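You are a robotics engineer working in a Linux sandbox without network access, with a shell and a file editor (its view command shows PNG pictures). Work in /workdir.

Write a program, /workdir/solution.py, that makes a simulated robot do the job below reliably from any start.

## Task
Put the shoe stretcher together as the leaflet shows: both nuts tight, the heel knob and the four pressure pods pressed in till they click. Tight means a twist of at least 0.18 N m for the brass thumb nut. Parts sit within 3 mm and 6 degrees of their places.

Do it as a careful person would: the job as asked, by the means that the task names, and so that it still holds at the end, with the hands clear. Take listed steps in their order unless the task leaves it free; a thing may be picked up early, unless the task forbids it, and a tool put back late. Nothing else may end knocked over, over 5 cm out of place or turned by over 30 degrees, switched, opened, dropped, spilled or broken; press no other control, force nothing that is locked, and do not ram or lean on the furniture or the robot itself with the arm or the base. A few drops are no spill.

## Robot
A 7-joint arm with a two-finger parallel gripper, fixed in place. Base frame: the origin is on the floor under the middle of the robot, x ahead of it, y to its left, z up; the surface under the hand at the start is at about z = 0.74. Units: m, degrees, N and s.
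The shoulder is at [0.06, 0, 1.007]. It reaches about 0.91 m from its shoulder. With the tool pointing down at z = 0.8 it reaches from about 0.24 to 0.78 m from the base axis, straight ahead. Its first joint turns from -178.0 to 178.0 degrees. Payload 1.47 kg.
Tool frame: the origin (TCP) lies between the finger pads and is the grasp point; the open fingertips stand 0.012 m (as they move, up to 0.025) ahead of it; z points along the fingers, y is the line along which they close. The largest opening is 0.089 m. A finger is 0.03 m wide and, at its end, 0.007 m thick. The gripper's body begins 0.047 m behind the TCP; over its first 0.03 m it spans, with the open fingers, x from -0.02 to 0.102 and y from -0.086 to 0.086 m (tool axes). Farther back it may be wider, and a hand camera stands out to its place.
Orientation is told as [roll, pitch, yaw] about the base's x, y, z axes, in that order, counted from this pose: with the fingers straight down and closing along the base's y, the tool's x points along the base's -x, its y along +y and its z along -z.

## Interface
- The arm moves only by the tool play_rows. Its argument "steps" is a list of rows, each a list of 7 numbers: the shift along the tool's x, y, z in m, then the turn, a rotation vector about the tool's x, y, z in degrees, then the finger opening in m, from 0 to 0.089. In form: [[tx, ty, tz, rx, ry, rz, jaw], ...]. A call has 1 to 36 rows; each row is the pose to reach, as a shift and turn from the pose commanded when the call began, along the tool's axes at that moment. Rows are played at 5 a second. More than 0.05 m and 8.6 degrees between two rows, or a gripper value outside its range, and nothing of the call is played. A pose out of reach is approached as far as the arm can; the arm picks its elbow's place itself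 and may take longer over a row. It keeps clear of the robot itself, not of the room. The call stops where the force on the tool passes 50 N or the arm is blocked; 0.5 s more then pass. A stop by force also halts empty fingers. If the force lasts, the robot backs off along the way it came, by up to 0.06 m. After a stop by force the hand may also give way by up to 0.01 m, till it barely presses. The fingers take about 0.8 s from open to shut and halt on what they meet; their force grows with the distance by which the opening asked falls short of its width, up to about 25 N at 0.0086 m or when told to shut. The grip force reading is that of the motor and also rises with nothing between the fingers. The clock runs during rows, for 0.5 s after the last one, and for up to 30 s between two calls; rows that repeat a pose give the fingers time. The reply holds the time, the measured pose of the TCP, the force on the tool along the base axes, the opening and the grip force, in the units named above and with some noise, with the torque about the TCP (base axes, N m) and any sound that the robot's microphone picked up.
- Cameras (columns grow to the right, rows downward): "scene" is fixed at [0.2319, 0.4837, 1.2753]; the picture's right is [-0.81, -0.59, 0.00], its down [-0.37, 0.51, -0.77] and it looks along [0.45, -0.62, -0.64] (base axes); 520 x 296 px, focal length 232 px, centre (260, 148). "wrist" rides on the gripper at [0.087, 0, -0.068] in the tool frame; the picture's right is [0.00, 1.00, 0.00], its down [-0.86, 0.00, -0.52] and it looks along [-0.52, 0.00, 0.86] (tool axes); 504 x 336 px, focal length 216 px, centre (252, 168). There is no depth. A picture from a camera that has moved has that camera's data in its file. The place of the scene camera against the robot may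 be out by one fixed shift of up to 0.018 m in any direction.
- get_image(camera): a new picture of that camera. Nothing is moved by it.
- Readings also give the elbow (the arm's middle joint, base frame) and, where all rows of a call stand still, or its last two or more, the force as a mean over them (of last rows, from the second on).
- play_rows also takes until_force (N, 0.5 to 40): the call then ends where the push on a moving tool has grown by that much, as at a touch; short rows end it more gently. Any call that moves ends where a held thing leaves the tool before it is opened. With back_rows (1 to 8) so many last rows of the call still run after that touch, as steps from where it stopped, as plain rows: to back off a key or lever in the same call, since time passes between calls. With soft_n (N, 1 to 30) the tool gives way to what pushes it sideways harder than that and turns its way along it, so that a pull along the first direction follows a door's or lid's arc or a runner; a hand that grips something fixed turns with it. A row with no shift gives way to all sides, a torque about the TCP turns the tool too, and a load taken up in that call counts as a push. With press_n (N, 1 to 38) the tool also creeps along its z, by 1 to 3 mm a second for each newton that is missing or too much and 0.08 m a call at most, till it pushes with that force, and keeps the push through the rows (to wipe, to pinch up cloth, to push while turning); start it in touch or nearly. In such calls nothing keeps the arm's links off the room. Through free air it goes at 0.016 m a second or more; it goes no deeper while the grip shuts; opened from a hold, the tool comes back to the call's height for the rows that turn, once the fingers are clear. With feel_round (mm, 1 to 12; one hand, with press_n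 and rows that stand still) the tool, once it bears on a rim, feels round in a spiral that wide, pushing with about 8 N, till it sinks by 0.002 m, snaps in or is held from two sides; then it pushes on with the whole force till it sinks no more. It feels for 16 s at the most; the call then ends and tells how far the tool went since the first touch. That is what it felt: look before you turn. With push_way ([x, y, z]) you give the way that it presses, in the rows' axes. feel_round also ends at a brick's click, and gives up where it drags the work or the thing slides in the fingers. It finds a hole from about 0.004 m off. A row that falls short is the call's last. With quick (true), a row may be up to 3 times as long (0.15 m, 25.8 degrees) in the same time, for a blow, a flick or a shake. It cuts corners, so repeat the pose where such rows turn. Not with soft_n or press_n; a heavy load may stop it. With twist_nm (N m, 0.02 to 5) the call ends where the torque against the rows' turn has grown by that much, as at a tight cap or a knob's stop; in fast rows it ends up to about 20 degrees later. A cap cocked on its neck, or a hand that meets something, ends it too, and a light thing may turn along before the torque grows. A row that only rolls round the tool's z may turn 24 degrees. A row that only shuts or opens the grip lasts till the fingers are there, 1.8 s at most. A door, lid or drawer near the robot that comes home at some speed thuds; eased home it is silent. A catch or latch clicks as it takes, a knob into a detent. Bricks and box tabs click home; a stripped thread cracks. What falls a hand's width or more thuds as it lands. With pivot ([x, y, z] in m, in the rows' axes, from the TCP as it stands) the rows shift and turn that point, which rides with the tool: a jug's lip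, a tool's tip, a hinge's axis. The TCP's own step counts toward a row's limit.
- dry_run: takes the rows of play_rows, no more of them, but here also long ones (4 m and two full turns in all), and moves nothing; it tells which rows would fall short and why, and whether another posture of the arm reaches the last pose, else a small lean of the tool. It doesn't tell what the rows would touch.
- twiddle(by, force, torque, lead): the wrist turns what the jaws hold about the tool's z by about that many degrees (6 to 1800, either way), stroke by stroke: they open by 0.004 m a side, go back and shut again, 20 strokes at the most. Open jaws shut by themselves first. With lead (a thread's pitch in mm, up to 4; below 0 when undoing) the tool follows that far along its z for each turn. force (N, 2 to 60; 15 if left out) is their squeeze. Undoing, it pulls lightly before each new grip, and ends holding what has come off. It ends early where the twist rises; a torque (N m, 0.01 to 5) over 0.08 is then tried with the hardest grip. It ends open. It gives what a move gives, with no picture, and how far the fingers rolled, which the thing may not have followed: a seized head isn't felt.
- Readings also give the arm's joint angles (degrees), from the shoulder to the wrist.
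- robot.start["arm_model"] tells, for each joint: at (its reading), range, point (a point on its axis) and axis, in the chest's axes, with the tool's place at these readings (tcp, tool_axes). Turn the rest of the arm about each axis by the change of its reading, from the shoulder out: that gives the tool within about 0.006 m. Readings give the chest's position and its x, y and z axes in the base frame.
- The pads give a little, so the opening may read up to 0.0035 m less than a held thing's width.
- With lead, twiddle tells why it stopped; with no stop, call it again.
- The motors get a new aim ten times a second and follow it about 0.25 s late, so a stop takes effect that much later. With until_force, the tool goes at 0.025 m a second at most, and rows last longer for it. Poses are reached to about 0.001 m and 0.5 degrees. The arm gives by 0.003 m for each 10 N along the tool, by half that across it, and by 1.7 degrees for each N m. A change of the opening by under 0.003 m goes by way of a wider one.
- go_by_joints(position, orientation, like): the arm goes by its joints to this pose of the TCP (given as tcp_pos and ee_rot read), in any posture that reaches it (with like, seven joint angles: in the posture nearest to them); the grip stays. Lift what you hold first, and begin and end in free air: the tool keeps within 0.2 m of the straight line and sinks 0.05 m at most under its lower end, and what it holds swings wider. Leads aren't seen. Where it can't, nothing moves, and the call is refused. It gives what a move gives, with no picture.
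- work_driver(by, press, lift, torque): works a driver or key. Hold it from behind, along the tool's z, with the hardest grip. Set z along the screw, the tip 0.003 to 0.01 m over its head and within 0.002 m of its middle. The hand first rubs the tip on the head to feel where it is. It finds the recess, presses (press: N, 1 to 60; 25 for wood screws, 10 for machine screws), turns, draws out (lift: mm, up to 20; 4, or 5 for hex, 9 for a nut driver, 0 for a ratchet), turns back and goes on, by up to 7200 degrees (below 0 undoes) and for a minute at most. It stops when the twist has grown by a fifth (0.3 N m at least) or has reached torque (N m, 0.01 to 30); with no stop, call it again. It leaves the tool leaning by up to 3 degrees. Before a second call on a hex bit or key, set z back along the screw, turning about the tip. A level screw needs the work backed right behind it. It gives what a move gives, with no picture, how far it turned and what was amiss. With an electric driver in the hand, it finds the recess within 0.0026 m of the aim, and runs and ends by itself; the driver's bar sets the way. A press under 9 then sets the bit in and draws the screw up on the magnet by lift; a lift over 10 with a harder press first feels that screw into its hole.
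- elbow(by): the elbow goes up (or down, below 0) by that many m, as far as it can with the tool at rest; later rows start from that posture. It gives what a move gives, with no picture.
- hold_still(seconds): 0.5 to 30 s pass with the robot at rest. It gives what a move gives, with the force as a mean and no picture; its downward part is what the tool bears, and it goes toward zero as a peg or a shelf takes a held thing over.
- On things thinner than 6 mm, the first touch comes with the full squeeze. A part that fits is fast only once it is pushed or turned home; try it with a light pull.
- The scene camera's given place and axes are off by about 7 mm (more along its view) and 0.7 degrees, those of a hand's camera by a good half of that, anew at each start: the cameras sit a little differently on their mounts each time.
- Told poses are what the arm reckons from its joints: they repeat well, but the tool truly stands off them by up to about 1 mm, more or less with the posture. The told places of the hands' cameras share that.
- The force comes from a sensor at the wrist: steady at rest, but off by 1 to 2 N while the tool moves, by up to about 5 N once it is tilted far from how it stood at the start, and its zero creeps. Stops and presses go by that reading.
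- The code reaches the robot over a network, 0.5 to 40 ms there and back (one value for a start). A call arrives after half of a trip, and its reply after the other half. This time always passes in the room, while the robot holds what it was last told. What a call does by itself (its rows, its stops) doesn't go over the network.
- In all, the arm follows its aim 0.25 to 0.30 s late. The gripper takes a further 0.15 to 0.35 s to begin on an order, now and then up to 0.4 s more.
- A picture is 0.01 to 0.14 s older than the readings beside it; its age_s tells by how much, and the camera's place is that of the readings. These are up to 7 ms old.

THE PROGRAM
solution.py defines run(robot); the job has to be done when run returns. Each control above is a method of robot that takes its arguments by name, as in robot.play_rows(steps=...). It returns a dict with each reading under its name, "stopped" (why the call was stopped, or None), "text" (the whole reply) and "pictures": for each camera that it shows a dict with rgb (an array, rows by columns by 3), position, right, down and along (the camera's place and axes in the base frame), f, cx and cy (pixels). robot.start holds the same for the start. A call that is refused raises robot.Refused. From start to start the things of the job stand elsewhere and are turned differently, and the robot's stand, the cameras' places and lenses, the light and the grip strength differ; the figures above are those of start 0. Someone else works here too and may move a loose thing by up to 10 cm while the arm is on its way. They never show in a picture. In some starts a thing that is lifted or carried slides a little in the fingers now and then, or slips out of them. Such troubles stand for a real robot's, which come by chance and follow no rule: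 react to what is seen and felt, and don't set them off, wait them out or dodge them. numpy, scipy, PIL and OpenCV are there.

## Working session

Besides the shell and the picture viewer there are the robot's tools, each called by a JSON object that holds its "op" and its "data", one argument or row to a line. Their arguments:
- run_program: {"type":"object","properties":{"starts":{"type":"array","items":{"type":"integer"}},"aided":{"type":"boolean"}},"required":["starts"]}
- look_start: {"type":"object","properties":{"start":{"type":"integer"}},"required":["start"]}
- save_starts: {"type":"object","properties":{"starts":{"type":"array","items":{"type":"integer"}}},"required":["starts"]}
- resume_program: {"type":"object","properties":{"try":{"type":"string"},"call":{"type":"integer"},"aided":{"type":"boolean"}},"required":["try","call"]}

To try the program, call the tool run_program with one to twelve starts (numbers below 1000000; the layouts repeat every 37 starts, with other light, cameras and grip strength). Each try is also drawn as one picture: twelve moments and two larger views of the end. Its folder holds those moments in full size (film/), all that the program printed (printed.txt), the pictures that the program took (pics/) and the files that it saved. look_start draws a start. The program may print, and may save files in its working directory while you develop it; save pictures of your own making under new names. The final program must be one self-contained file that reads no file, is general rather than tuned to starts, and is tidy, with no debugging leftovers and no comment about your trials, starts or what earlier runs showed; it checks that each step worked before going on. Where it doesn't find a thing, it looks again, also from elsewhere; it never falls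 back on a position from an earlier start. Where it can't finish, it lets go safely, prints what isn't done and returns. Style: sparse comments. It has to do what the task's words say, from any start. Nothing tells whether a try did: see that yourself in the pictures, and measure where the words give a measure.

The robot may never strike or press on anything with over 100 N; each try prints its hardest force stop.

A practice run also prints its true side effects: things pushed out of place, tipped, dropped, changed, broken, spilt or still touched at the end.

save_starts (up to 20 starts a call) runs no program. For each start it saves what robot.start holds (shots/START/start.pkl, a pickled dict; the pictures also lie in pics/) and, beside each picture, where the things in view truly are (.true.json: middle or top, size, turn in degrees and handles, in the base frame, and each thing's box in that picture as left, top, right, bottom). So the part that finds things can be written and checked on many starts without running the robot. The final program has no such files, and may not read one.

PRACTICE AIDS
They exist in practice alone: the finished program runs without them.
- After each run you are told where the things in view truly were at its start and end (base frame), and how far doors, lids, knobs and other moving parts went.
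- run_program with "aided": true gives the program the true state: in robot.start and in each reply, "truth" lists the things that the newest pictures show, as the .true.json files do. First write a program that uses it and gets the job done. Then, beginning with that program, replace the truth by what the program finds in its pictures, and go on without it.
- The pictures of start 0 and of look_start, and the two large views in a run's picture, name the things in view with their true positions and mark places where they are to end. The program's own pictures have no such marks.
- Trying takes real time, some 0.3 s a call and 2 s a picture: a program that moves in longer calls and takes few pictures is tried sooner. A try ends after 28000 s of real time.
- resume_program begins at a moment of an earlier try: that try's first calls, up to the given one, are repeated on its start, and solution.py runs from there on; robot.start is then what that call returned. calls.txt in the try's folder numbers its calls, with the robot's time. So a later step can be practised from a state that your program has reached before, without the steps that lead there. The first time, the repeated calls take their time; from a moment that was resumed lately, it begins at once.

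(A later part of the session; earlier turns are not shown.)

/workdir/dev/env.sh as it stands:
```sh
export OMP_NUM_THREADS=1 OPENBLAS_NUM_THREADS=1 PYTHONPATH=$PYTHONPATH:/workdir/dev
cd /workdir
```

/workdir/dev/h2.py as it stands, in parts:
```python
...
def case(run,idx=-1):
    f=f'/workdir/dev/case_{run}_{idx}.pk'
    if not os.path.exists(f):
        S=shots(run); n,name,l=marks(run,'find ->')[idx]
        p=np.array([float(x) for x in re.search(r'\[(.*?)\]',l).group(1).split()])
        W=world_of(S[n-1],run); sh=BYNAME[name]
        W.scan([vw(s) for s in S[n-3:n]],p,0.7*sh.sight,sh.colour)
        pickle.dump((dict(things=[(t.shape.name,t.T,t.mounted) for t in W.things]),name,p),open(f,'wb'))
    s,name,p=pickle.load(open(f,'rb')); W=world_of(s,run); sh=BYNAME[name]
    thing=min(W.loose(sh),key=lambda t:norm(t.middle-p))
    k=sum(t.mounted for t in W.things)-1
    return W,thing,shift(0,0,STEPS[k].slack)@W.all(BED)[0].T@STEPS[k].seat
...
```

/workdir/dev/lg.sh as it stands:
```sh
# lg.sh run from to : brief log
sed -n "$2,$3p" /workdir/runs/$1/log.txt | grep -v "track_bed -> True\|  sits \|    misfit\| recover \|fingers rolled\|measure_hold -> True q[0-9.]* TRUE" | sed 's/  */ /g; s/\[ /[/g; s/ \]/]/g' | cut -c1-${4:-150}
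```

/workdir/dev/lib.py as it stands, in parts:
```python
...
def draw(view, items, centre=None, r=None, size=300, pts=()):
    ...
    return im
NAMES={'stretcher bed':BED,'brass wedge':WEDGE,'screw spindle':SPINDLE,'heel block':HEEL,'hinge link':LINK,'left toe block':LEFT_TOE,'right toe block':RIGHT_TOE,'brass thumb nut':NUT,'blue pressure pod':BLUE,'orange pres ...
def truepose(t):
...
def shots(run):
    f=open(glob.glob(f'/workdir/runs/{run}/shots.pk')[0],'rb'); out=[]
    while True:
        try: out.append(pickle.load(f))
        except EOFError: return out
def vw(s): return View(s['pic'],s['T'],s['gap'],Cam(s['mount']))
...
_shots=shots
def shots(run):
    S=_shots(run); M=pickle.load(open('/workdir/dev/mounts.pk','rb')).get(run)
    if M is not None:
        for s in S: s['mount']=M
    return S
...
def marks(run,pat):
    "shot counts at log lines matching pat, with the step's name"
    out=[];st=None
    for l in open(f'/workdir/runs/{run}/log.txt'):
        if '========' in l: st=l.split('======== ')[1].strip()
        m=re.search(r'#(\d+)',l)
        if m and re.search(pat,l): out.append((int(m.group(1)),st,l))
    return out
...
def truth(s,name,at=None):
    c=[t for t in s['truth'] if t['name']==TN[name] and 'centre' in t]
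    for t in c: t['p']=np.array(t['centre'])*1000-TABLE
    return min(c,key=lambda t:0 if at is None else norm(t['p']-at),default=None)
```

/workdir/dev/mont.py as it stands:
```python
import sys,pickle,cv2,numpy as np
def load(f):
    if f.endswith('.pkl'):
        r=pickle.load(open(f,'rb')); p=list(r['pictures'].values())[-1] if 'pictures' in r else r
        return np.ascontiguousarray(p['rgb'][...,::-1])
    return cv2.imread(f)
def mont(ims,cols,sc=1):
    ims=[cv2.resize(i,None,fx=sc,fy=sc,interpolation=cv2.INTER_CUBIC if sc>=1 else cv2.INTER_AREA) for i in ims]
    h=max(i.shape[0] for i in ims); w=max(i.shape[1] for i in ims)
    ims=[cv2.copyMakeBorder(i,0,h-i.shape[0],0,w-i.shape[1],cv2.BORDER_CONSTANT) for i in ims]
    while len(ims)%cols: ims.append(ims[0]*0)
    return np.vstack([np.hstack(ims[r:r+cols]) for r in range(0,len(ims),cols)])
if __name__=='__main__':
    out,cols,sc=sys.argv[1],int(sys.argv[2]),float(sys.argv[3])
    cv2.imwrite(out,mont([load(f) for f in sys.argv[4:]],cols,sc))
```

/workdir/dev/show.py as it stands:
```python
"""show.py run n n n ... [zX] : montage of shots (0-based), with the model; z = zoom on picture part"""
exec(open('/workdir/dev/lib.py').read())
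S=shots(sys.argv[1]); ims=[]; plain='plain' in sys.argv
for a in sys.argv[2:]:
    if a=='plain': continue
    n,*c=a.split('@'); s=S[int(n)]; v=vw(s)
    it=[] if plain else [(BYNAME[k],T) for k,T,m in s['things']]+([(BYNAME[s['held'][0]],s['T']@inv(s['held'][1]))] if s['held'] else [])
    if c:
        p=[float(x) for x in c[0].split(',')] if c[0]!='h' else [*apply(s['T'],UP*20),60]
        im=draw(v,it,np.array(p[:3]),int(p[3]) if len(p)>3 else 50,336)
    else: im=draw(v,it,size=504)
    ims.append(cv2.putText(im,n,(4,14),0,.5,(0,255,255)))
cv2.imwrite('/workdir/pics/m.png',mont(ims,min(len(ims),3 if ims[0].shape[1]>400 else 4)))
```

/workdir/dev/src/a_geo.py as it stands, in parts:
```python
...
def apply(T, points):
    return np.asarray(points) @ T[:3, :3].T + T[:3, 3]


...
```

```bash
cd /workdir; . dev/env.sh; dmesg 2>/dev/null | grep -i "killed process" | tail -3; cat > /tmp/t.py <<'E'
exec(open('/workdir/dev/lib.py').read())
S=shots('018_start44')
print([(k,t['centre'],t['tilt']) for k,s in enumerate(S[40:130],40) for t in s['truth'] if t['name']=='heel block'][:6])
cv2.imwrite('/workdir/pics/m.png',mont([draw(vw(S[k]),[],size=450) for k in (42,43,44)],3))
for run,name in (('018_start43','brass thumb nut'),('018_start47','orange pressure pod'),('018_start48','orange pressure pod')):
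    S=shots(run); print(run,{(tuple(np.round(t['centre'],2).tolist()),t['tilt']) for s in S[-50:] for t in s['truth'] if t['name']==name})
E
python /tmp/t.py; sh dev/lg.sh 018_start43 158 212; echo; sh dev/lg.sh 018_start47 1 400 | tail -48 | grep -v inspect | head -20;  echo; sh dev/lg.sh 018_start48 1 400 | tail -48 | grep -v inspect | head -20
```

```text
[(40, [0.178, 0.364, 0.762], 0), (41, [0.178, 0.364, 0.763], 0), (42, [0.066, 0.172, 0.072], 96), (43, [0.066, 0.172, 0.072], 96), (44, [0.066, 0.172, 0.072], 96), (45, [0.066, 0.172, 0.072], 96)]
018_start43 {((0.28, 0.35, 0.8), 0), ((0.32, 0.39, 0.8), 180)}
018_start47 {((0.4, -0.16, 0.75), 1), ((0.51, -0.29, 0.79), 0), ((0.4, -0.16, 0.75), 0), ((0.51, -0.29, 0.8), 0), ((0.51, -0.29, 0.81), 1)}
018_start48 {((0.45, 0.34, 0.79), 0)}
 993.2 c398 #139 inspect -> [405. 274. 14.] 170 heel knob [518. 302. 11.] t0 q0.84 
 993.2 c398 #139 sweep 
 993.2 c398 #139 raise_elbow [115.8 -16. -74.5 146.2 -23.9 40.4 45.4]
 995.0 c399 #139 ~ [336.3 254.7 92.6] g88.9 {'out of reach, approached as far as the arm can': 'row 1'}
 999.5 c401 #140 raise_elbow [49.7 -31.5 -64.3 129.6 -52.5 36.6 36.8]
1001.4 c402 #140 ~ [550.8 -191.6 300.9] g88.9 {'out of reach, approached as far as the arm can': 'row 1'}
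1033.3 c424 #151 inspect -> [518. 302. 11.] 170 heel knob [518. 303. 11.] t0 q0.84 
1033.3 c424 #151 sweep 
1080.8 c448 #163 inspect -> [310. 748. 13.] 170 thumb nut [310. 749. 13.] t90 q0.62 [5.4s]
1080.8 c448 #163 find -> [310.3 748.9 13.1] yaw 31.7 tilt 90.0 q0.62 TRUE d[-0.3 0.1 -0.1] yaw -60.0 tilt 90 [31.5s]
1080.8 c448 #163 plan -> w26 (35, 0)>(35, 0) at [-2.1 -0. 21.8] g30,39 regrasp [140. 500. 13.1] yaw 150.0 tilt 90.0 
1094.1 c451 #164 ~ [301.2 743.9 35.3] g29.7 stopped in row 13: touch 
1094.1 c451 #164 !! pick Setback the fingers met something
1101.8 c458 #167 inspect -> [310. 749. 13.] 170 thumb nut [310. 749. 13.] t90 q0.69 [4.5s]
1101.8 c458 #167 find -> [310.3 748.7 13.1] yaw 31.5 tilt 90.0 q0.69 TRUE d[-0.3 0.3 -0.1] yaw -60.0 tilt 90 [4.5s]
1101.8 c458 #167 plan -> w26 (60, 0)>(60, 0) at [-4. -0. 23.3] g39,39 regrasp [140. 500. 13.1] yaw -150.0 tilt 90.0 
1119.8 c467 #169 pick -> gap 25.3 off [0.3 0.2 -0.6] [0.4 -0.1 0.] 
1132.2 c471 #170 release at [227.5 19.4 13.2] yaw -77.5 tilt 90.3 F[-0.2 -0.8 0.5]
1135.7 c473 #170 raise_elbow [42.7 72.3 45.5 56. -1.2 106.8 -130.]
1137.2 c474 #170 ~ [155.3 508.4 72.7] g39.6 {'out of reach, approached as far as the arm can': 'row 1'}
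1144.0 c480 #173 inspect -> [140. 500. 13.] 170 thumb nut [140. 499. 13.] t90 q0.74 [4.9s]
1144.0 c480 #173 find -> [140. 499.4 13.1] yaw -150.8 tilt 90.0 q0.74 TRUE d[-0. 0.6 -0.1] yaw 119.0 tilt 90 [4.9s]
1144.0 c480 #173 plan -> w26 (65, 0)>(-25, 0) at [-4. 0. 21.9] g39,39 SEAT 
1167.8 c489 #175 pick -> gap 25.3 off [0.1 0.3 0.3] [-0.3 0.3 -0.] 
1173.7 c491 #175 DROP thumb nut [50.2 -29.5 136.3]
1178.7 c494 #175 release at [43. -37.6 111.4] yaw 102.8 tilt 48.4 F[0.4 0.3 -0.3]
1189.0 c502 #178 inspect -> [311. 408. 0.] 260 thumb nut [428. 513. 13.] t90 q0.88 [('brass', [385.0, 300.0]), ('brass', [360.0, 265.0])] 
1199.8 c508 #181 inspect -> [428. 513. 13.] 170 thumb nut [428. 513. 13.] t90 q0.79 
1199.8 c508 #181 find -> [428.1 513.3 13.1] yaw -47.2 tilt 90.0 q0.79 TRUE d[-0.1 -0.3 -0.1] yaw -138.0 tilt 90 
1199.8 c508 #181 plan -> w26 (65, 12)>(-25, 0) at [-8. 0. 24.9] g39,39 SEAT 
1217.5 c517 #183 pick -> gap 25.3 off [-0.5 0.2 0.3] [0. 0.1 0.3] 
1230.6 c524 #184 release at [23.7 -26. 64.4] yaw 105.3 tilt 0.4 F[1.2 1. -0.2]
1238.5 c530 #186 misfit -> [0.1 -0.6] TRUE d[0.7 0.2 0.2] yaw 105.0 tilt 180 
1238.5 c530 #186 tighten 
1380.9 c539 #186 !! tighten UpsideDown its thread does not take
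1382.5 c540 #186 raise_elbow [131.2 24.8 -79.7 123.9 29.8 54.7 175.3]
1383.7 c541 #186 ~ [320.5 389. 143.6] g38.5 {'out of reach, approached as far as the arm can': 'row 1'}
1399.4 c548 #189 inspect -> [319. 389. 63.] 170 [('brass', [343.0, 398.0])] [6.6s]
1413.5 c554 #192 inspect -> [319. 389. 63.] 320 heel knob [518. 301. 11.] t0 q0.84; wedge [325. 384. 40.] t90 q0.56 [('brass', [369.0, 281.0])] 
1425.5 c560 #195 inspect -> [369. 281. 14.] 170 wedge [325. 384. 40.] t90 q0.56 
1433.2 c566 #198 inspect -> [325. 384. 40.] 170 wedge [323. 388. 35.] t90 q0.51; heel knob [369. 283. 19.] t107 q0.57 [('brass', [361.0, 350.0]), ('br

1297.6 c654 #224 pick -> gap 20.8 off [0.9 0. 0.2] [-0.1 0.1 0.1] 
1308.8 c661 #225 release at [67.9 25.8 46.] yaw -105.4 tilt 0.4 F[0.5 -0.8 -0.2]
1316.7 c667 #227 misfit -> [0.7 0.6] TRUE d[-0.1 -0.1 0.9] yaw 167.0 tilt 0 
1323.4 c670 #227 ~ [519.4 -253.3 88.3] g0.0 stopped in row 4: touch {'heard': 'snap'}
1325.7 c671 #227 press -> (12,) {'rows': 8} [520.8 -253.6 88.3] tip 64.0 F[-3.3 1.6 11.4] 
1332.0 c677 #229 misfit -> [0.2 -0.3] TRUE d[0.4 0.1 0.8] yaw 167.0 tilt 0 
1332.0 c677 #229 bring ======== blue pod
1341.0 c683 #232 find -> [503.4 -545.4 10.5] yaw -0.1 tilt 0.0 q0.93 TRUE d[0.6 0.4 -0.5] yaw 90.0 tilt 0 
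1341.0 c683 #232 plan -> w21 (0, 0)>(0, 0) at [0. 0. 20.5] g34,34 SEAT 
1356.9 c692 #234 pick -> gap 20.8 off [1. 0.2 0.7] [-0.1 -0.1 0.2] 
1362.9 c694 #234 DROP blue pod [94. -13.4 121.4]
1368.1 c697 #234 release at [80.7 -8.2 93.1] yaw -120.2 tilt 27.5 F[-0.5 -0.7 0.]
1432.6 c743 #256 find -> [476.7 -257.8 59.4] yaw -17.6 tilt 42.0 q0.89 TRUE d[0.3 -0.2 0.6] yaw -34.0 tilt 43 
1432.6 c743 #256 plan -> w21 (-37, 0)>(5, 0) at [5.9 0. 23.5] g34,34 SEAT 
1448.3 c752 #258 pick -> gap 20.8 off [-0.8 -0. 0.1] [0.5 0.1 0.1] 
1458.0 c759 #259 release at [68.4 -26.6 45.5] yaw -105.1 tilt 0.1 F[0.1 -0.1 -0.3]
1465.5 c765 #261 misfit -> [0.1 0.6] TRUE d[0.1 0.3 0.9] yaw -34.0 tilt 0 
1471.6 c768 #261 ~ [466.5 -249.8 88.3] g0.0 {'heard': 'snap'}
1473.9 c769 #261 press -> (12,) {'rows': 8} [466.7 -249.9 88.1] tip 63.8 F[-3.8 2.3 11.1] 
1478.8 c774 #263 misfit -> [0.2 -0.7] TRUE d[0.9 0.1 1.2] yaw -34.0 tilt 0 

1524.8 c702 #245 bring ======== orange pod
1531.5 c708 #248 find -> [229.5 342.6 10.5] yaw 1.7 tilt 0.0 q0.89 TRUE d[-0.5 0.4 -0.5] yaw -116.0 tilt 0 
1531.5 c708 #248 plan -> w16 (0, 0)>(0, 0) at [-0. -0. 20.5] g29,29 SEAT 
1546.3 c717 #250 pick -> gap 15.9 off [0.6 -0.2 0.3] [0.2 -0. 0.1] 
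1550.9 c719 #250 DROP orange pod [49.8 -24.2 136.6]
1556.0 c722 #250 release at [46.4 -34.4 106.8] yaw 129.4 tilt 20.3 F[-0.7 0.4 0.3]
1619.7 c772 #274 find -> [384.4 127.2 10.5] yaw 1.9 tilt 0.0 q0.87 TRUE d[-0.4 -0.2 -0.5] yaw -73.0 tilt 0 
1619.7 c772 #274 plan -> w16 (0, 0)>(0, 0) at [-0. -0. 20.5] g29,29 SEAT 
1635.1 c781 #276 pick -> gap 15.9 off [1.8 0. -0.3] [-0.1 -0.1 -0.1] 
1645.7 c788 #277 ~ [444.2 346.5 81.1] g15.9 stopped in row 5: touch 
1647.3 c789 #277 ~ [444.5 346.5 80.8] g15.9 stopped in row 4: touch 
1656.6 c790 #277 ~ [443.8 342.9 77.2] g15.9 stopped in row 5: it sank and bears again, or is held from two sides {'the tool went since the first touch
1656.6 c790 #277 press -> (8,) {'feel_round': 3} [443.8 342.9 77.2] tip 52.2 F[0. -0.9 7.6] 
1657.7 c791 #277 release at [108.6 18.4 46.8] yaw 29.9 tilt 0.1 F[-0.5 0.7 0.2]
1665.2 c797 #279 misfit -> [1.6 1.2] TRUE d[-0.6 -0. 0.3] yaw -116.0 tilt 0 
1671.1 c800 #279 ~ [445.9 345.5 89.7] g0.0 stopped in row 5: touch {'heard': 'snap'}
1673.5 c801 #279 press -> (12,) {'rows': 8} [448. 347. 89.] tip 64.7 F[-2.2 -1.8 10.9] 
1680.1 c807 #281 misfit -> [0.9 -0.5] TRUE d[-0.6 -0.2 1.] yaw -115.0 tilt 0 
1684.5 c811 #283 misfit -> [0.8 -1.] TRUE d[-0.3 -0.7 1.5] yaw -51.0 tilt 0 
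1689.3 c815 #285 misfit -> [0.4 0.1] TRUE d[-0.6 -0. 0.5] yaw 104.0 tilt 0 
```

View /workdir/pics/m.png

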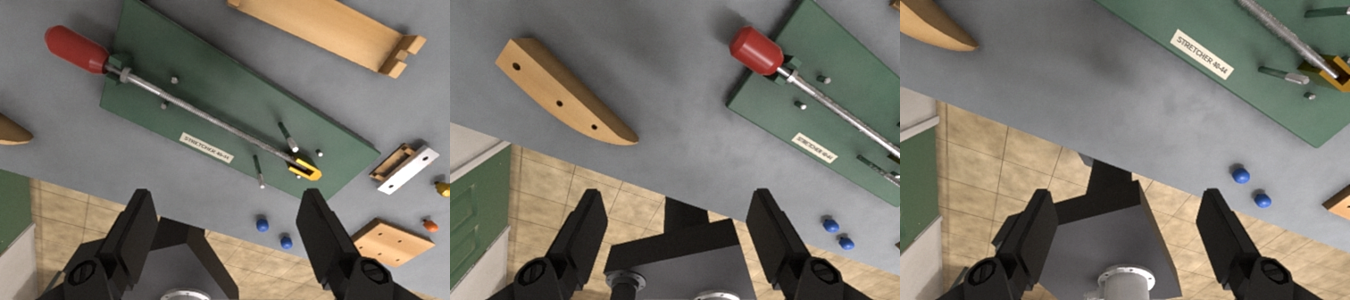

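```bash
cd /workdir; . dev/env.sh; cat > dev/h4.py <<'E'
exec(open('/workdir/dev/lib.py').read())
for run in sum((runs(p) for p in sys.argv[1:]),[]):
    try: M=marks(run,'the held thing left|DROP')
    except Exception: continue
    if not M: continue
    S=_shots(run)
    for n,name,l in M:
        if 'DROP' in l and name not in ('wedge','heel block','left toe block','right toe block'): continue
        name=name.replace('ASIDE','').strip()
        bed=[T for k,T,m in S[n-1]['things'] if k=='stretcher bed'][0]
        p=np.array([float(x) for x in re.search(r'\[(.*?)\]',l).group(1).split()])
        if 'DROP' in l: p=apply(bed,p)
        t0=truth(S[n-1],name,S[n-1]['T'][:3,3])
        t=next((t for s in S[n:n+25] for t in [truth(s,name,p)] if t),None)
        if t and t0: print(run,'own ' if 'DROP' in l else 'REAL',name[:9].ljust(9),'z',round(p[2]),'carried',round(norm((p-t0['p'])[:2])),'bedxy',apply(inv(bed),p)[:2].round(),'ended',round(norm((t['p']-p)[:2])),'away; z',round(t['p'][2]),'tilt',t['tilt'])
E
python dev/h4.py '01[45]*' '01[78]*' | sort -k2,3
```

```text
014_start0 REAL blue pod  z 46 carried 12 bedxy [ 82. 128.] ended 13 away; z 9 tilt 43
014_start4 REAL blue pod  z 84 carried 115 bedxy [177.  41.] ended 91 away; z 10 tilt 0
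014_start3 REAL heel knob z 80 carried 105 bedxy [169.  75.] ended 142 away; z 8 tilt 63
015_start7 REAL heel bloc z 78 carried 67 bedxy [-92. -87.] ended 63 away; z 22 tilt 0
018_start44 REAL heel bloc z 79 carried 54 bedxy [ -91. -101.] ended 276 away; z -668 tilt 96
014_start6 REAL left toe  z 119 carried 12 bedxy [94. 28.] ended 18 away; z 48 tilt 3
014_start6 REAL left toe  z 124 carried 24 bedxy [57. 29.] ended 59 away; z 47 tilt 4
014_start6 REAL left toe  z 127 carried 14 bedxy [70. 24.] ended 15 away; z 48 tilt 2
015_start16 REAL left toe  z 93 carried 134 bedxy [246. -91.] ended 86 away; z 18 tilt 0
018_start47 REAL left toe  z 129 carried 111 bedxy [-218.   38.] ended 61 away; z 18 tilt 180
018_start49 REAL left toe  z 121 carried 4 bedxy [86. 28.] ended 80 away; z 20 tilt 90
014_start10 REAL orange po z 30 carried 20 bedxy [  54. -201.] ended 128 away; z 8 tilt 90
014_start8 REAL right toe z 83 carried 116 bedxy [259. -19.] ended 55 away; z 18 tilt 0
017_start14 REAL right toe z 120 carried 249 bedxy [-56.  71.] ended 63 away; z 18 tilt 0
018_start48 REAL right toe z 152 carried 80 bedxy [67. 21.] ended 79 away; z 52 tilt 54
018_start49 REAL right toe z 101 carried 57 bedxy [-401. -122.] ended 45 away; z 20 tilt 90
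018_start49 REAL right toe z 120 carried 279 bedxy [-332.   96.] ended 60 away; z 20 tilt 90
018_start49 REAL right toe z 130 carried 150 bedxy [-62.  22.] ended 55 away; z 38 tilt 90
018_start49 REAL right toe z 80 carried 75 bedxy [-200.  -86.] ended 56 away; z 20 tilt 90
015_start19 REAL thumb nut z 68 carried 110 bedxy [-113. -109.] ended 109 away; z 5 tilt 0
018_start46 REAL thumb nut z 90 carried 123 bedxy [-197.  -25.] ended 90 away; z 5 tilt 180
015_start16 REAL wedge     z 63 carried 196 bedxy [75.  0.] ended 79 away; z 17 tilt 106
017_start15 REAL wedge     z 104 carried 123 bedxy [-161. -113.] ended 126 away; z -727 tilt 0
017_start17 REAL wedge     z 130 carried 222 bedxy [-168.   28.] ended 78 away; z 8 tilt 90
017_start14 own  heel bloc z 88 carried 46 bedxy [-272.   15.] ended 2 away; z 23 tilt 0
017_start17 own  heel bloc z 81 carried 350 bedxy [-98.  82.] ended 23 away; z 22 tilt 0
017_start37 own  heel bloc z 79 carried 52 bedxy [-182.  132.] ended 9 away; z 23 tilt 0
017_start39 own  heel bloc z 80 carried 69 bedxy [-323.  217.] ended 6 away; z 22 tilt 0
017_start41 own  heel bloc z 78 carried 9 bedxy [-268.  152.] ended 11 away; z 23 tilt 0
018_start45 own  heel bloc z 99 carried 86 bedxy [ 117. -206.] ended 126 away; z 23 tilt 180
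018_start49 own  heel bloc z 103 carried 173 bedxy [-110.   33.] ended 146 away; z 25 tilt 96
017_start17 own  left toe  z 161 carried 351 bedxy [23. 60.] ended 47 away; z 18 tilt 107
017_start39 own  left toe  z 128 carried 80 bedxy [-254.  138.] ended 17 away; z 18 tilt 0
017_start41 own  left toe  z 125 carried 353 bedxy [ 2. 65.] ended 73 away; z 18 tilt 180
018_start45 own  left toe  z 92 carried 103 bedxy [ 232. -111.] ended 13 away; z 18 tilt 0
018_start47 own  left toe  z 114 carried 222 bedxy [-123.   64.] ended 22 away; z 33 tilt 0
018_start49 own  left toe  z 126 carried 184 bedxy [-98.  24.] ended 86 away; z 18 tilt 180
017_start17 own  right toe z 126 carried 366 bedxy [-19.  29.] ended 77 away; z 20 tilt 90
018_start45 own  right toe z 109 carried 161 bedxy [214. -26.] ended 23 away; z 18 tilt 0
018_start48 own  right toe z 145 carried 351 bedxy [-13. -22.] ended 12 away; z 52 tilt 49
017_start14 own  wedge     z 129 carried 376 bedxy [ 43. 105.] ended 165 away; z 13 tilt 0
017_start15 own  wedge     z 94 carried 4 bedxy [ -99. -108.] ended 94 away; z 20 tilt 90
017_start37 own  wedge     z 130 carried 70 bedxy [-58. 112.] ended 32 away; z 8 tilt 90
017_start39 own  wedge     z 128 carried 36 bedxy [-100.  104.] ended 57 away; z 20 tilt 90
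017_start40 own  wedge     z 64 carried 164 bedxy [76. -0.] ended 161 away; z 13 tilt 0
017_start41 own  wedge     z 93 carried 123 bedxy [-73.  94.] ended 57 away; z 35 tilt 90
018_start47 own  wedge     z 140 carried 363 bedxy [-10.  74.] ended 41 away; z 13 tilt 0
018_start49 own  wedge     z 93 carried 28 bedxy [ -90. -142.] ended 98 away; z 20 tilt 90
```

```bash
cd /workdir; n=$(grep -n STOPS runs/018_start45/log.txt | head -1 | cut -d: -f1); sh dev/lg.sh 018_start45 $((n-14)) $((n+8)) 220; echo; n=$(grep -n "== right toe" runs/018_start49/log.txt | head -1 | cut -d: -f1); sh dev/lg.sh 018_start49 $n 361 | grep -v "inspect\|elbow\|out of reach\|release at"
```

```text
1076.7 c509 #169 inspect -> [315. 333. 60.] 170 [('blue', [299.0, 315.0])] 
1085.8 c515 #172 inspect -> [614. 361. 10.] 170 blue pod [614. 362. 10.] t0 q0.85 
1085.8 c515 #172 find -> [614.2 361.6 10.5] yaw 0.0 tilt 0.0 q0.85 TRUE d[-0.2 0.4 -0.5] yaw 17.0 tilt 0 
1085.8 c515 #172 plan -> w21 (0, 0)>(0, 0) at [-0. -0. 20.5] g34,34 SEAT 
1104.8 c524 #174 pick -> gap 20.7 off [1.1 -0.1 0.4] [-0. 0. 0.1] 
1116.0 c530 #175 ~ [321.8 345.2 90.3] g20.7 stopped in row 2: the force on the tool passed its limit at 51 N (the readings are from after the stop) {'STOPS': '1, the hardest at 51 N'}
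1117.6 c531 #175 ~ [321. 345.3 88.8] g20.7 stopped in row 5: touch 
1119.2 c532 #175 ~ [320.9 345.5 88.] g20.7 stopped in row 4: touch 
1125.6 c533 #175 ~ [326.2 348.8 81.3] g20.7 stopped in row 5: it sank and bears again, or is held from two sides {'the tool went since the first touch': [0.0032, 0.0021, -0.0054]}
1125.6 c533 #175 press -> (8,) {'feel_round': 3} [326.2 348.8 81.3] tip 56.3 F[1.6 -0.1 7.5] 
1137.0 c542 #176 release at [68.5 26.3 46.1] yaw -104.8 tilt 0.1 F[0.1 -0.2 0.6]

1233.8 c506 #155 bring ======== right toe block
1243.1 c512 #158 find -> [149. 452.4 18.] yaw -53.9 tilt 0.0 q0.86 TRUE d[1. -0.4 0.] yaw -54.0 tilt 0 
1243.1 c512 #158 plan -> w40 (0, 0)>(0, 0) at [-12.5 -0.5 21.9] g53,44 SEAT 
1264.6 c521 #160 pick -> gap 39.2 off [-0.7 -0.3 -0.1] [0.1 -0.2 0.] 
1266.7 c522 #160 ~ [223.6 443.1 79.9] g0.0 stopped in row 7: the held thing left the tool 
1312.8 c553 #174 find -> [181.1 479.1 20.5] yaw -57.7 tilt 90.0 q0.74 TRUE d[-0.1 -0.1 -0.5] yaw -58.0 tilt 90 [20.3s]
1312.8 c553 #174 plan -> w36 (55, 0)>(-35, 0) at [2.2 0. 18.1] g49,49 regrasp [20. 650. 72.5] yaw 60.0 tilt 90.0 
1343.7 c555 #175 !! pick Setback it is no longer where it was
1361.6 c568 #181 find -> [98.8 524. 20.5] yaw -61.8 tilt 90.0 q0.74 TRUE d[-0.8 0. -0.5] yaw -62.0 tilt 90 [22.2s]
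1361.6 c568 #181 plan -> w36 (55, 0)>(-35, 0) at [2.2 0. 18.1] g49,49 regrasp [20. 650. 72.5] yaw 60.0 tilt 90.0 
1405.1 c577 #183 pick -> gap 36.0 off [-0.6 0.4 -0.2] [0.1 -0.2 0.] 
1408.2 c578 #183 ~ [65.5 570.3 101.2] g0.0 stopped in row 11: the held thing left the tool 
1455.5 c609 #197 find -> [36.8 535.9 20.5] yaw -57.7 tilt 90.0 q0.65 TRUE d[0.2 0.1 -0.5] yaw -58.0 tilt 90 [21.0s]
1455.5 c609 #197 plan -> w36 (55, 0)>(-35, 0) at [2.2 0. 18.1] g49,49 regrasp [20. 650. 72.5] yaw 60.0 tilt 90.0 
1497.5 c618 #199 pick -> gap 36.0 off [0. 0.5 -0.9] [-0. 0.2 -0.1] 
1516.8 c629 #203 find -> [18.9 651. 72.5] yaw 58.8 tilt 90.0 q0.85 TRUE d[1.1 0. -0.5] yaw -98.0 tilt 90 
1516.8 c629 #203 plan -> w40 (65, 0)>(-25, 0) at [13.8 0.5 22.5] g53,44 SEAT 
1535.7 c638 #205 pick -> gap 38.4 off [0.5 1. 0.2] [-0.1 0. 0.] 
1551.2 c645 #206 ~ [446.2 276.1 112.9] g38.4 stopped in row 7: touch 
1553.3 c646 #206 ~ [446.9 276.2 106.6] g38.4 stopped in row 7: touch 
1571.8 c647 #206 ~ [447.6 273.3 95.5] g38.4 {'the tool went since the first touch': [-0.0004, -0.0018, -0.0023]}
1571.8 c647 #206 press -> (8,) {'feel_round': 3} [447.6 273.3 95.5] tip 71.5 F[0.6 -3.9 6.7] 
1577.0 c651 #207 measure_hold -> False q0.08 TRUE d[-2.5 3.9 -5.2] yaw -48.0 tilt 32 
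1578.8 c652 #207 put_aside 
1581.4 c653 #207 ~ [390.5 415.3 129.8] g0.0 stopped in row 9: the held thing left the tool 
1581.4 c653 #207 !! put_aside Setback it slipped out of the fingers
1733.1 c722 #239 find -> [446. 448.8 31.3] yaw 61.9 tilt 90.0 q0.51 TRUE d[-5. -10.8 6.7] yaw -118.0 tilt 90 [76.9s]
1733.1 c722 #239 plan -> w36 (-25, 0)>(65, 0) at [7.6 0. 11.6] g49,49 regrasp [230. 710. 72.5] yaw 30.0 tilt 90.0 
1757.7 c724 #240 !! pick Setback it is no longer where it was
1912.9 c768 #261 sweep 
1978.7 c792 #273 sweep 
2050.0 c817 #285 find -> [440.4 438.5 37.6] yaw -117.9 tilt 90.6 q0.78 TRUE d[0.6 -0.5 0.4] yaw -118.0 tilt 90 [164.7s]
2050.0 c817 #285 plan -> w36 (-20, 1)>(55, 0) at [5.9 0. 11.9] g49,49 regrasp [230. 710. 72.5] yaw 30.0 tilt 90.0 
2067.3 c825 #287 pick -> gap 36.0 off [-1.2 -0.2 0.4] [-0. 0.2 -0.] 
2074.1 c826 #287 ~ [272.6 661.3 120.5] g0.0 stopped in row 30: the held thing left the tool {'heard': 'thud'}
2119.9 c858 #301 find -> [305.9 711.2 20.5] yaw 34.9 tilt 90.0 q0.74 TRUE d[0.1 -0.2 -0.5] yaw 35.0 tilt 90 [16.6s]
2119.9 c858 #301 plan -> w36 (10, 0)>(10, 0) at [11.8 0. 16.3] g49,49 regrasp [50. 680. 20.5] yaw -30.0 tilt 90.0 
2150.2 c867 #303 pick -> gap 36.0 off [-0.7 -0.2 -0.2] [0.2 -0.1 -0.1] 
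2167.0 c878 #307 find -> [49.9 680. 20.5] yaw -30.5 tilt 90.0 q0.77 TRUE d[0.1 -0. -0.5] yaw -30.0 tilt 90 
2167.0 c878 #307 plan -> w36 (55, 0)>(-35, 0) at [2.2 0. 18.1] g49,49 regrasp [50. 680. 72.5] yaw 60.0 tilt 90.0 
2187.6 c887 #309 pick -> gap 36.0 off [-0.9 0.4 -1.2] [0.3 0.1 0.1] 
2198.1 c890 #310 ~ [56.9 676.2 88.1] g36.0 stopped in row 12: touch 
2201.5 c892 #310 !! bring Unfinished it takes too long
```

```bash
cd /workdir; grep "======" runs/018_start51/log.txt | head -9 | cut -c1-60; n=$(grep -n "== heel knob" runs/018_start51/log.txt | head -1 | cut -d: -f1); sh dev/lg.sh 018_start51 $n 720 170| grep -v "elbow\|out of reach" | awk '/inspect/{c++; if(c>3) next} !/inspect/{if(c>3) print "  ("c" inspects)"; c=0} {print}' | head -70
```

```text
  44.2 c28 #14  bring ======== wedge
 101.2 c58 #22  bring ======== spindle
 224.4 c117 #40  bring ======== heel block
 286.7 c143 #48  bring ======== left toe block
 360.7 c176 #56  bring ======== right toe block
 419.0 c204 #64  bring ======== link
 498.3 c232 #72  bring ======== heel knob
 718.7 c344 #110  bring ======== blue pod
2310.3 c1435 #478  bring ======== blue pod
 498.3 c232 #72 bring ======== heel knob
 508.6 c238 #75 inspect -> [256. -415. 11.] 170 heel knob [256. -417. 11.] t0 q0.72 [5.3s]
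 508.6 c238 #75 find -> [255.7 -416.6 11.4] yaw -1.5 tilt 0.0 q0.72 TRUE d[-0.7 0.6 -0.4] yaw 112.0 tilt 0 [5.3s]
 508.6 c238 #75 plan -> w20 (0, 0)>(0, 0) at [0. 0. 20.6] g33,33 SEAT 
 543.2 c247 #77 pick -> gap 19.6 off [0.2 0.1 -0.9] [0.1 0.3 -0.1] 
 549.4 c248 #77 DROP heel knob [-71.9 4.9 103.7]
 554.6 c251 #77 release at [-73.7 5. 72.7] yaw -165.5 tilt 4.0 F[-0. -0.3 -0.1]
 565.9 c259 #80 inspect -> [354. 23. 0.] 260 heel knob [475. 116. 15.] t172 q0.70 
 617.0 c289 #95 inspect -> [475. 116. 15.] 170 heel knob [477. 113. 10.] t97 q0.85 
 617.0 c289 #95 find -> [476.7 112.8 9.8] yaw -78.3 tilt 97.1 q0.85 TRUE d[0.3 0.2 0.2] yaw -160.0 tilt 98 
 617.0 c289 #95 plan -> w20 (62, 0)>(-35, 0) at [-4.5 0. 28.5] g33,33 regrasp [500. 110. 11.4] yaw -30.0 tilt 0.0 
 639.1 c298 #97 pick -> gap 18.7 off [0.2 0.2 0.5] [-0. 0. 0.] 
 648.3 c301 #98 release at [-93.2 173.6 -0.4] yaw 35.9 tilt 0.3 F[0.5 0.2 0.3]
 658.8 c309 #101 inspect -> [500. 110. 11.] 170 heel knob [501. 110. 11.] t0 q0.79 
 658.8 c309 #101 find -> [501.1 109.8 11.4] yaw 0.2 tilt 0.0 q0.79 TRUE d[-0.1 0.2 -0.4] yaw -131.0 tilt 0 
 658.8 c309 #101 plan -> w20 (0, 0)>(0, 0) at [-0. -0. 20.6] g33,33 SEAT 
 679.0 c318 #103 pick -> gap 19.6 off [0.5 0. -0.3] [0.2 -0. 0.1] 
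 690.5 c325 #104 release at [-100.6 -0.5 54.1] yaw 74.7 tilt 0.4 F[0.2 -0.7 -0.3]
 698.5 c331 #106 misfit -> [1.1 0.8] TRUE d[-0.4 -0.5 0.8] yaw -139.0 tilt 0 
 704.9 c334 #106 ~ [338.2 45.8 99.5] g0.0 stopped in row 5: touch {'heard': 'snap'}
 707.3 c335 #106 press -> (12,) {'rows': 8} [339.9 46.2 99.5] tip 75.2 F[-4.1 -0.3 12.] 
 713.0 c340 #108 misfit -> [0.1 -0.6] TRUE d[-0. -0. 1.2] yaw -139.0 tilt 0 
 718.7 c344 #110 misfit -> [0.7 -0.6] TRUE d[0.2 0.4 0.1] yaw -65.0 tilt 0 
 718.7 c344 #110 bring ======== blue pod
 727.2 c350 #113 inspect -> [341. -289. 10.] 170 blue pod [340. -289. 10.] t0 q0.86 
 727.2 c350 #113 find -> [340.4 -289.3 10.5] yaw -0.3 tilt 0.0 q0.86 TRUE d[-0.4 0.3 -0.5] yaw -7.0 tilt 0 
 727.2 c350 #113 plan -> w21 (0, 0)>(0, 0) at [0. 0. 20.5] g34,34 SEAT 
 746.8 c359 #115 pick -> gap 20.8 off [1.4 0.3 -0.4] [0.2 -0.5 -0.] 
 748.4 c360 #115 DROP blue pod [191. -109.6 70.]
 753.8 c363 #115 release at [192.3 -109.3 39.3] yaw -156.6 tilt 0.7 F[-0. -0.6 0.1]
 764.6 c371 #118 inspect -> [358. -266. 0.] 260 blue pod [429. -400. 10.] t0 q0.91; orange pod [481. -251. 10.] t0 q0.83; blue pod [380. -241. 10.] t180 q0.89 
 814.2 c405 #135 track_bed -> False [0. 0.] -0.00 
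 814.2 c405 #135 refind_bed 
 823.6 c411 #138 inspect -> [380. -241. 10.] 170 blue pod [380. -242. 10.] t180 q0.87 [('brass', [424.0, -149.0])] [4.1s]
 823.6 c411 #138 find -> [379.6 -241.7 10.5] yaw 179.8 tilt 180.0 q0.87 TRUE d[49.4 -158.3 -0.5] yaw 42.0 tilt 0 [4.1s]
 823.6 c411 #138 plan -> w21 (-5, 0)>(53, 0) at [-6.1 -0. 20.5] g25,34 regrasp [410. -280. 11.5] yaw 180.0 tilt 122.0 
 853.3 c420 #140 pick -> gap 20.8 off [1. 0.3 -0.2] [0.1 0.4 0.2] 
 860.5 c423 #141 ~ [397.9 -279.4 29.4] g20.8 stopped in row 11: touch 
 860.5 c423 #141 release at [222.7 -75. 18.6] yaw -114.3 tilt 121.9 F[-0.3 -0.3 0.9]
 871.3 c431 #144 inspect -> [411. -280. 13.] 170 blue pod [422. -280. 10.] t180 q0.84 
 871.3 c431 #144 find -> [421.9 -280.1 10.5] yaw -177.7 tilt 180.0 q0.84 TRUE d[0.1 0.1 -0.5] yaw -53.0 tilt 180 
 871.3 c431 #144 plan -> w21 (-5, 0)>(53, 0) at [-6.1 -0. 20.5] g34,34 regrasp [440. -310. 11.5] yaw 180.0 tilt 122.0 
 885.6 c440 #146 pick -> gap 20.8 off [0.4 0.2 0.3] [0.1 -0.4 -0.2] 
 892.7 c443 #147 ~ [426.9 -309.9 29.4] g20.8 stopped in row 11: touch 
 892.7 c443 #147 release at [262.3 -60.7 17.9] yaw -114.7 tilt 121.8 F[0. -0.5 1.3]
 903.0 c451 #150 inspect -> [440. -310. 12.] 170 blue pod [429. -400. 10.] t0 q0.91; blue pod [451. -310. 10.] t180 q0.85 
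 903.0 c451 #150 find -> [451.1 -310.1 10.5] yaw -176.3 tilt 180.0 q0.85 TRUE d[-0.1 0.1 -0.5] yaw -8.0 tilt 180 
 903.0 c451 #150 plan -> w21 (-5, 0)>(53, 0) at [-6.1 -0. 20.5] g34,34 regrasp [440. -310. 11.5] yaw 180.0 tilt 122.0 
 914.1 c457 #152 pick -> gap 20.8 off [0.9 0.2 0.] [-0.2 -0.1 -0.] 
 921.7 c460 #153 ~ [427.8 -309.6 29.3] g20.8 stopped in row 11: touch 
 921.7 c460 #153 release at [262.4 -59.7 18.4] yaw -114.4 tilt 122.0 F[-0.4 -0.8 0.9]
 932.9 c468 #156 inspect -> [441. -310. 13.] 170 blue pod [430. -400. 10.] t0 q0.91; blue pod [451. -310. 9.] t42 q0.80 
 932.9 c468 #156 find -> [451.4 -310.1 8.9] yaw -21.4 tilt 42.0 q0.80 TRUE d[0.6 0.1 1.1] yaw 16.0 tilt 180 
 932.9 c468 #156 plan -> w21 (-37, 0)>(5, 0) at [5.9 0. 23.5] g34,34 SEAT 
 949.2 c477 #158 pick -> gap 20.8 off [-0.1 -0.1 0.3] [0.5 -0.1 -0.1] 
 960.4 c484 #159 ~ [422.9 -98.2 83.6] g20.8 stopped in row 5: touch 
 961.8 c485 #159 ~ [423.2 -98.3 83.5] g20.8 stopped in row 3: touch 
 979.2 c486 #159 ~ [425.2 -100.3 82.3] g20.8 {'the tool went since the first touch': [0.0014, -0.0018, -0.001]}
 979.2 c486 #159 press -> (8,) {'feel_round': 3} [425.2 -100.3 82.3] tip 57.3 F[-0.2 -0.1 8.] 
 983.8 c490 #160 measure_hold -> True q0.25 SLID q0.52 [-0.3 0. 2.1] [0. 0.8 0.] TRUE d[-0.3 0. 4.3] yaw 51.0 tilt 159 
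 991.9 c495 #160 ~ [424.2 -98.3 82.7] g20.8 stopped in row 8: touch 
 991.9 c495 #160 release at [68. 26.5 46.8] yaw -104.8 tilt 0.3 F[0.1 -0.7 0.9]
 999.4 c501 #162 misfit -> [4.9 4.7] TRUE d[-0. -0.3 3.8] yaw 49.0 tilt 180 
1044.1 c536 #179 inspect -> [436. -97. 58.] 170 blue pod [436. -97. 58.] t0 q0.81 
1044.1 c536 #179 find -> [435.6 -96.9 57.6] yaw 1.1 tilt 0.0 q0.81 TRUE d[0.4 -0.1 4.4] yaw 49.0 tilt 180 
1044.1 c536 #179 plan -> w21 (0, 0)>(0, 0) at [0. 0. 20.5] g34,34 SEAT 
1059.1 c545 #181 pick -> gap 20.8 off [0.2 0.4 0.6] [-0. -0.1 0.4] 
1060.6 c547 #182 measure_hold -> True q0.46 SLID q0.60 [-0.2 -0. -0.3] [-0. 1.1 -0.] TRUE d[-0.4 0.8 3.9] yaw 42.0 tilt 180 
1069.6 c552 #182 ~ [431.6 -97.4 78.7] g20.8 stopped in row 7: touch 
1069.6 c552 #182 release at [68.1 26.2 47.4] yaw -135.1 tilt 0.2 F[0.3 -0.5 0.6]
```

```bash
cd /workdir; . dev/env.sh; grep "find ->" runs/018_start51/log.txt | tail -16 | sed 's/  */ /g' | cut -c1-130 | head -9; grep -h "find ->" runs/018_start45/log.txt | tail -12 | sed 's/  */ /g' | cut -c1-130; python dev/show.py 018_start51 153@451,-310,10,25 154@451,-310,10,25 155@451,-310,10,25 156@451,-310,10,30 176@436,-97,60,25 177@436,-97,60,25 178@436,-97,60,25 179@436,-97,60,30 plain; cp pics/m.png pics/m1.png;  python dev/show.py 018_start45 166@305,325,55,40 167@305,325,55,40 168@305,325,55,40 174@h plain; python -c "
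import cv2,numpy as np
cv2.imwrite('pics/m.png',cv2.resize(np.vstack([cv2.imread('pics/m1.png'),cv2.imread('pics/m.png')]),None,fx=.8,fy=.8,interpolation=cv2.INTER_AREA))"
```

```text
 727.2 c350 #113 find -> [ 340.4 -289.3 10.5] yaw -0.3 tilt 0.0 q0.86 TRUE d[-0.4 0.3 -0.5] yaw -7.0 tilt 0 
 823.6 c411 #138 find -> [ 379.6 -241.7 10.5] yaw 179.8 tilt 180.0 q0.87 TRUE d[ 49.4 -158.3 -0.5] yaw 42.0 tilt 0 [4.1s]
 871.3 c431 #144 find -> [ 421.9 -280.1 10.5] yaw -177.7 tilt 180.0 q0.84 TRUE d[ 0.1 0.1 -0.5] yaw -53.0 tilt 180 
 903.0 c451 #150 find -> [ 451.1 -310.1 10.5] yaw -176.3 tilt 180.0 q0.85 TRUE d[-0.1 0.1 -0.5] yaw -8.0 tilt 180 
 932.9 c468 #156 find -> [ 451.4 -310.1 8.9] yaw -21.4 tilt 42.0 q0.80 TRUE d[0.6 0.1 1.1] yaw 16.0 tilt 180 
1044.1 c536 #179 find -> [435.6 -96.9 57.6] yaw 1.1 tilt 0.0 q0.81 TRUE d[ 0.4 -0.1 4.4] yaw 49.0 tilt 180 
1149.9 c612 #205 find -> [433.1 -98.7 57.8] yaw -2.8 tilt 0.0 q0.82 TRUE d[-0.1 -0.3 4.2] yaw 41.0 tilt 180 
1275.4 c696 #233 find -> [431.5 -96.9 58. ] yaw 3.7 tilt 0.0 q0.80 TRUE d[ 0.5 -0.1 4. ] yaw 23.0 tilt 180 
1398.6 c781 #261 find -> [431. -97.4 58.1] yaw 4.5 tilt 0.0 q0.82 TRUE d[-0. 0.4 3.9] yaw 44.0 tilt 180 
1490.0 c739 #238 find -> [198.2 492. 10.5] yaw 178.7 tilt 180.0 q0.85 TRUE d[-0.2 0. -0.5] yaw -37.0 tilt 180 
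1522.2 c758 #244 find -> [209.6 505.5 10.5] yaw -172.8 tilt 180.0 q0.87 TRUE d[-0.6 -0.5 -0.5] yaw -92.0 tilt 180 
1557.7 c775 #250 find -> [211.8 506.4 10.5] yaw -178.0 tilt 180.0 q0.81 TRUE d[ 0.2 -0.4 -0.5] yaw -106.0 tilt 180 
1590.8 c794 #256 find -> [200.4 500.5 11.5] yaw -59.5 tilt 122.0 q0.78 TRUE d[-0.4 0.5 0.5] yaw -74.0 tilt 123 
1624.5 c814 #262 find -> [199.9 500.6 8.9] yaw 169.9 tilt 42.0 q0.87 TRUE d[0.1 0.4 0.1] yaw -167.0 tilt 44 
1692.8 c854 #272 find -> [487.3 142.9 10.5] yaw 0.9 tilt 0.0 q0.91 TRUE d[-0.3 0.1 -0.5] yaw -157.0 tilt 0 
1783.3 c918 #298 find -> [444. 239.5 22.6] yaw 126.1 tilt 90.0 q0.91 TRUE d[0. 0.5 0.4] yaw -144.0 tilt 90 
1815.9 c938 #304 find -> [439.9 170.2 7.8] yaw 118.8 tilt 90.0 q0.91 TRUE d[ 0.1 -0.2 0.2] yaw -151.0 tilt 90 
1852.1 c958 #310 find -> [440.6 170.6 7.8] yaw -58.7 tilt 90.0 q0.82 TRUE d[0.4 0.4 0.2] yaw 30.0 tilt 90 
1934.1 c1013 #328 find -> [579.9 136.4 10.5] yaw -177.7 tilt 180.0 q0.86 TRUE d[ 0.1 0.6 -0.5] yaw -27.0 tilt 180 
1968.7 c1033 #334 find -> [620.5 170.3 9.5] yaw -120.8 tilt 115.0 q0.85 TRUE d[-0.5 -0.3 0.5] yaw -6.0 tilt 116 
2003.0 c1054 #340 find -> [620.6 168.8 7.8] yaw -60.4 tilt 90.0 q0.90 TRUE d[-0.6 0.2 0.2] yaw -150.0 tilt 90 
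```

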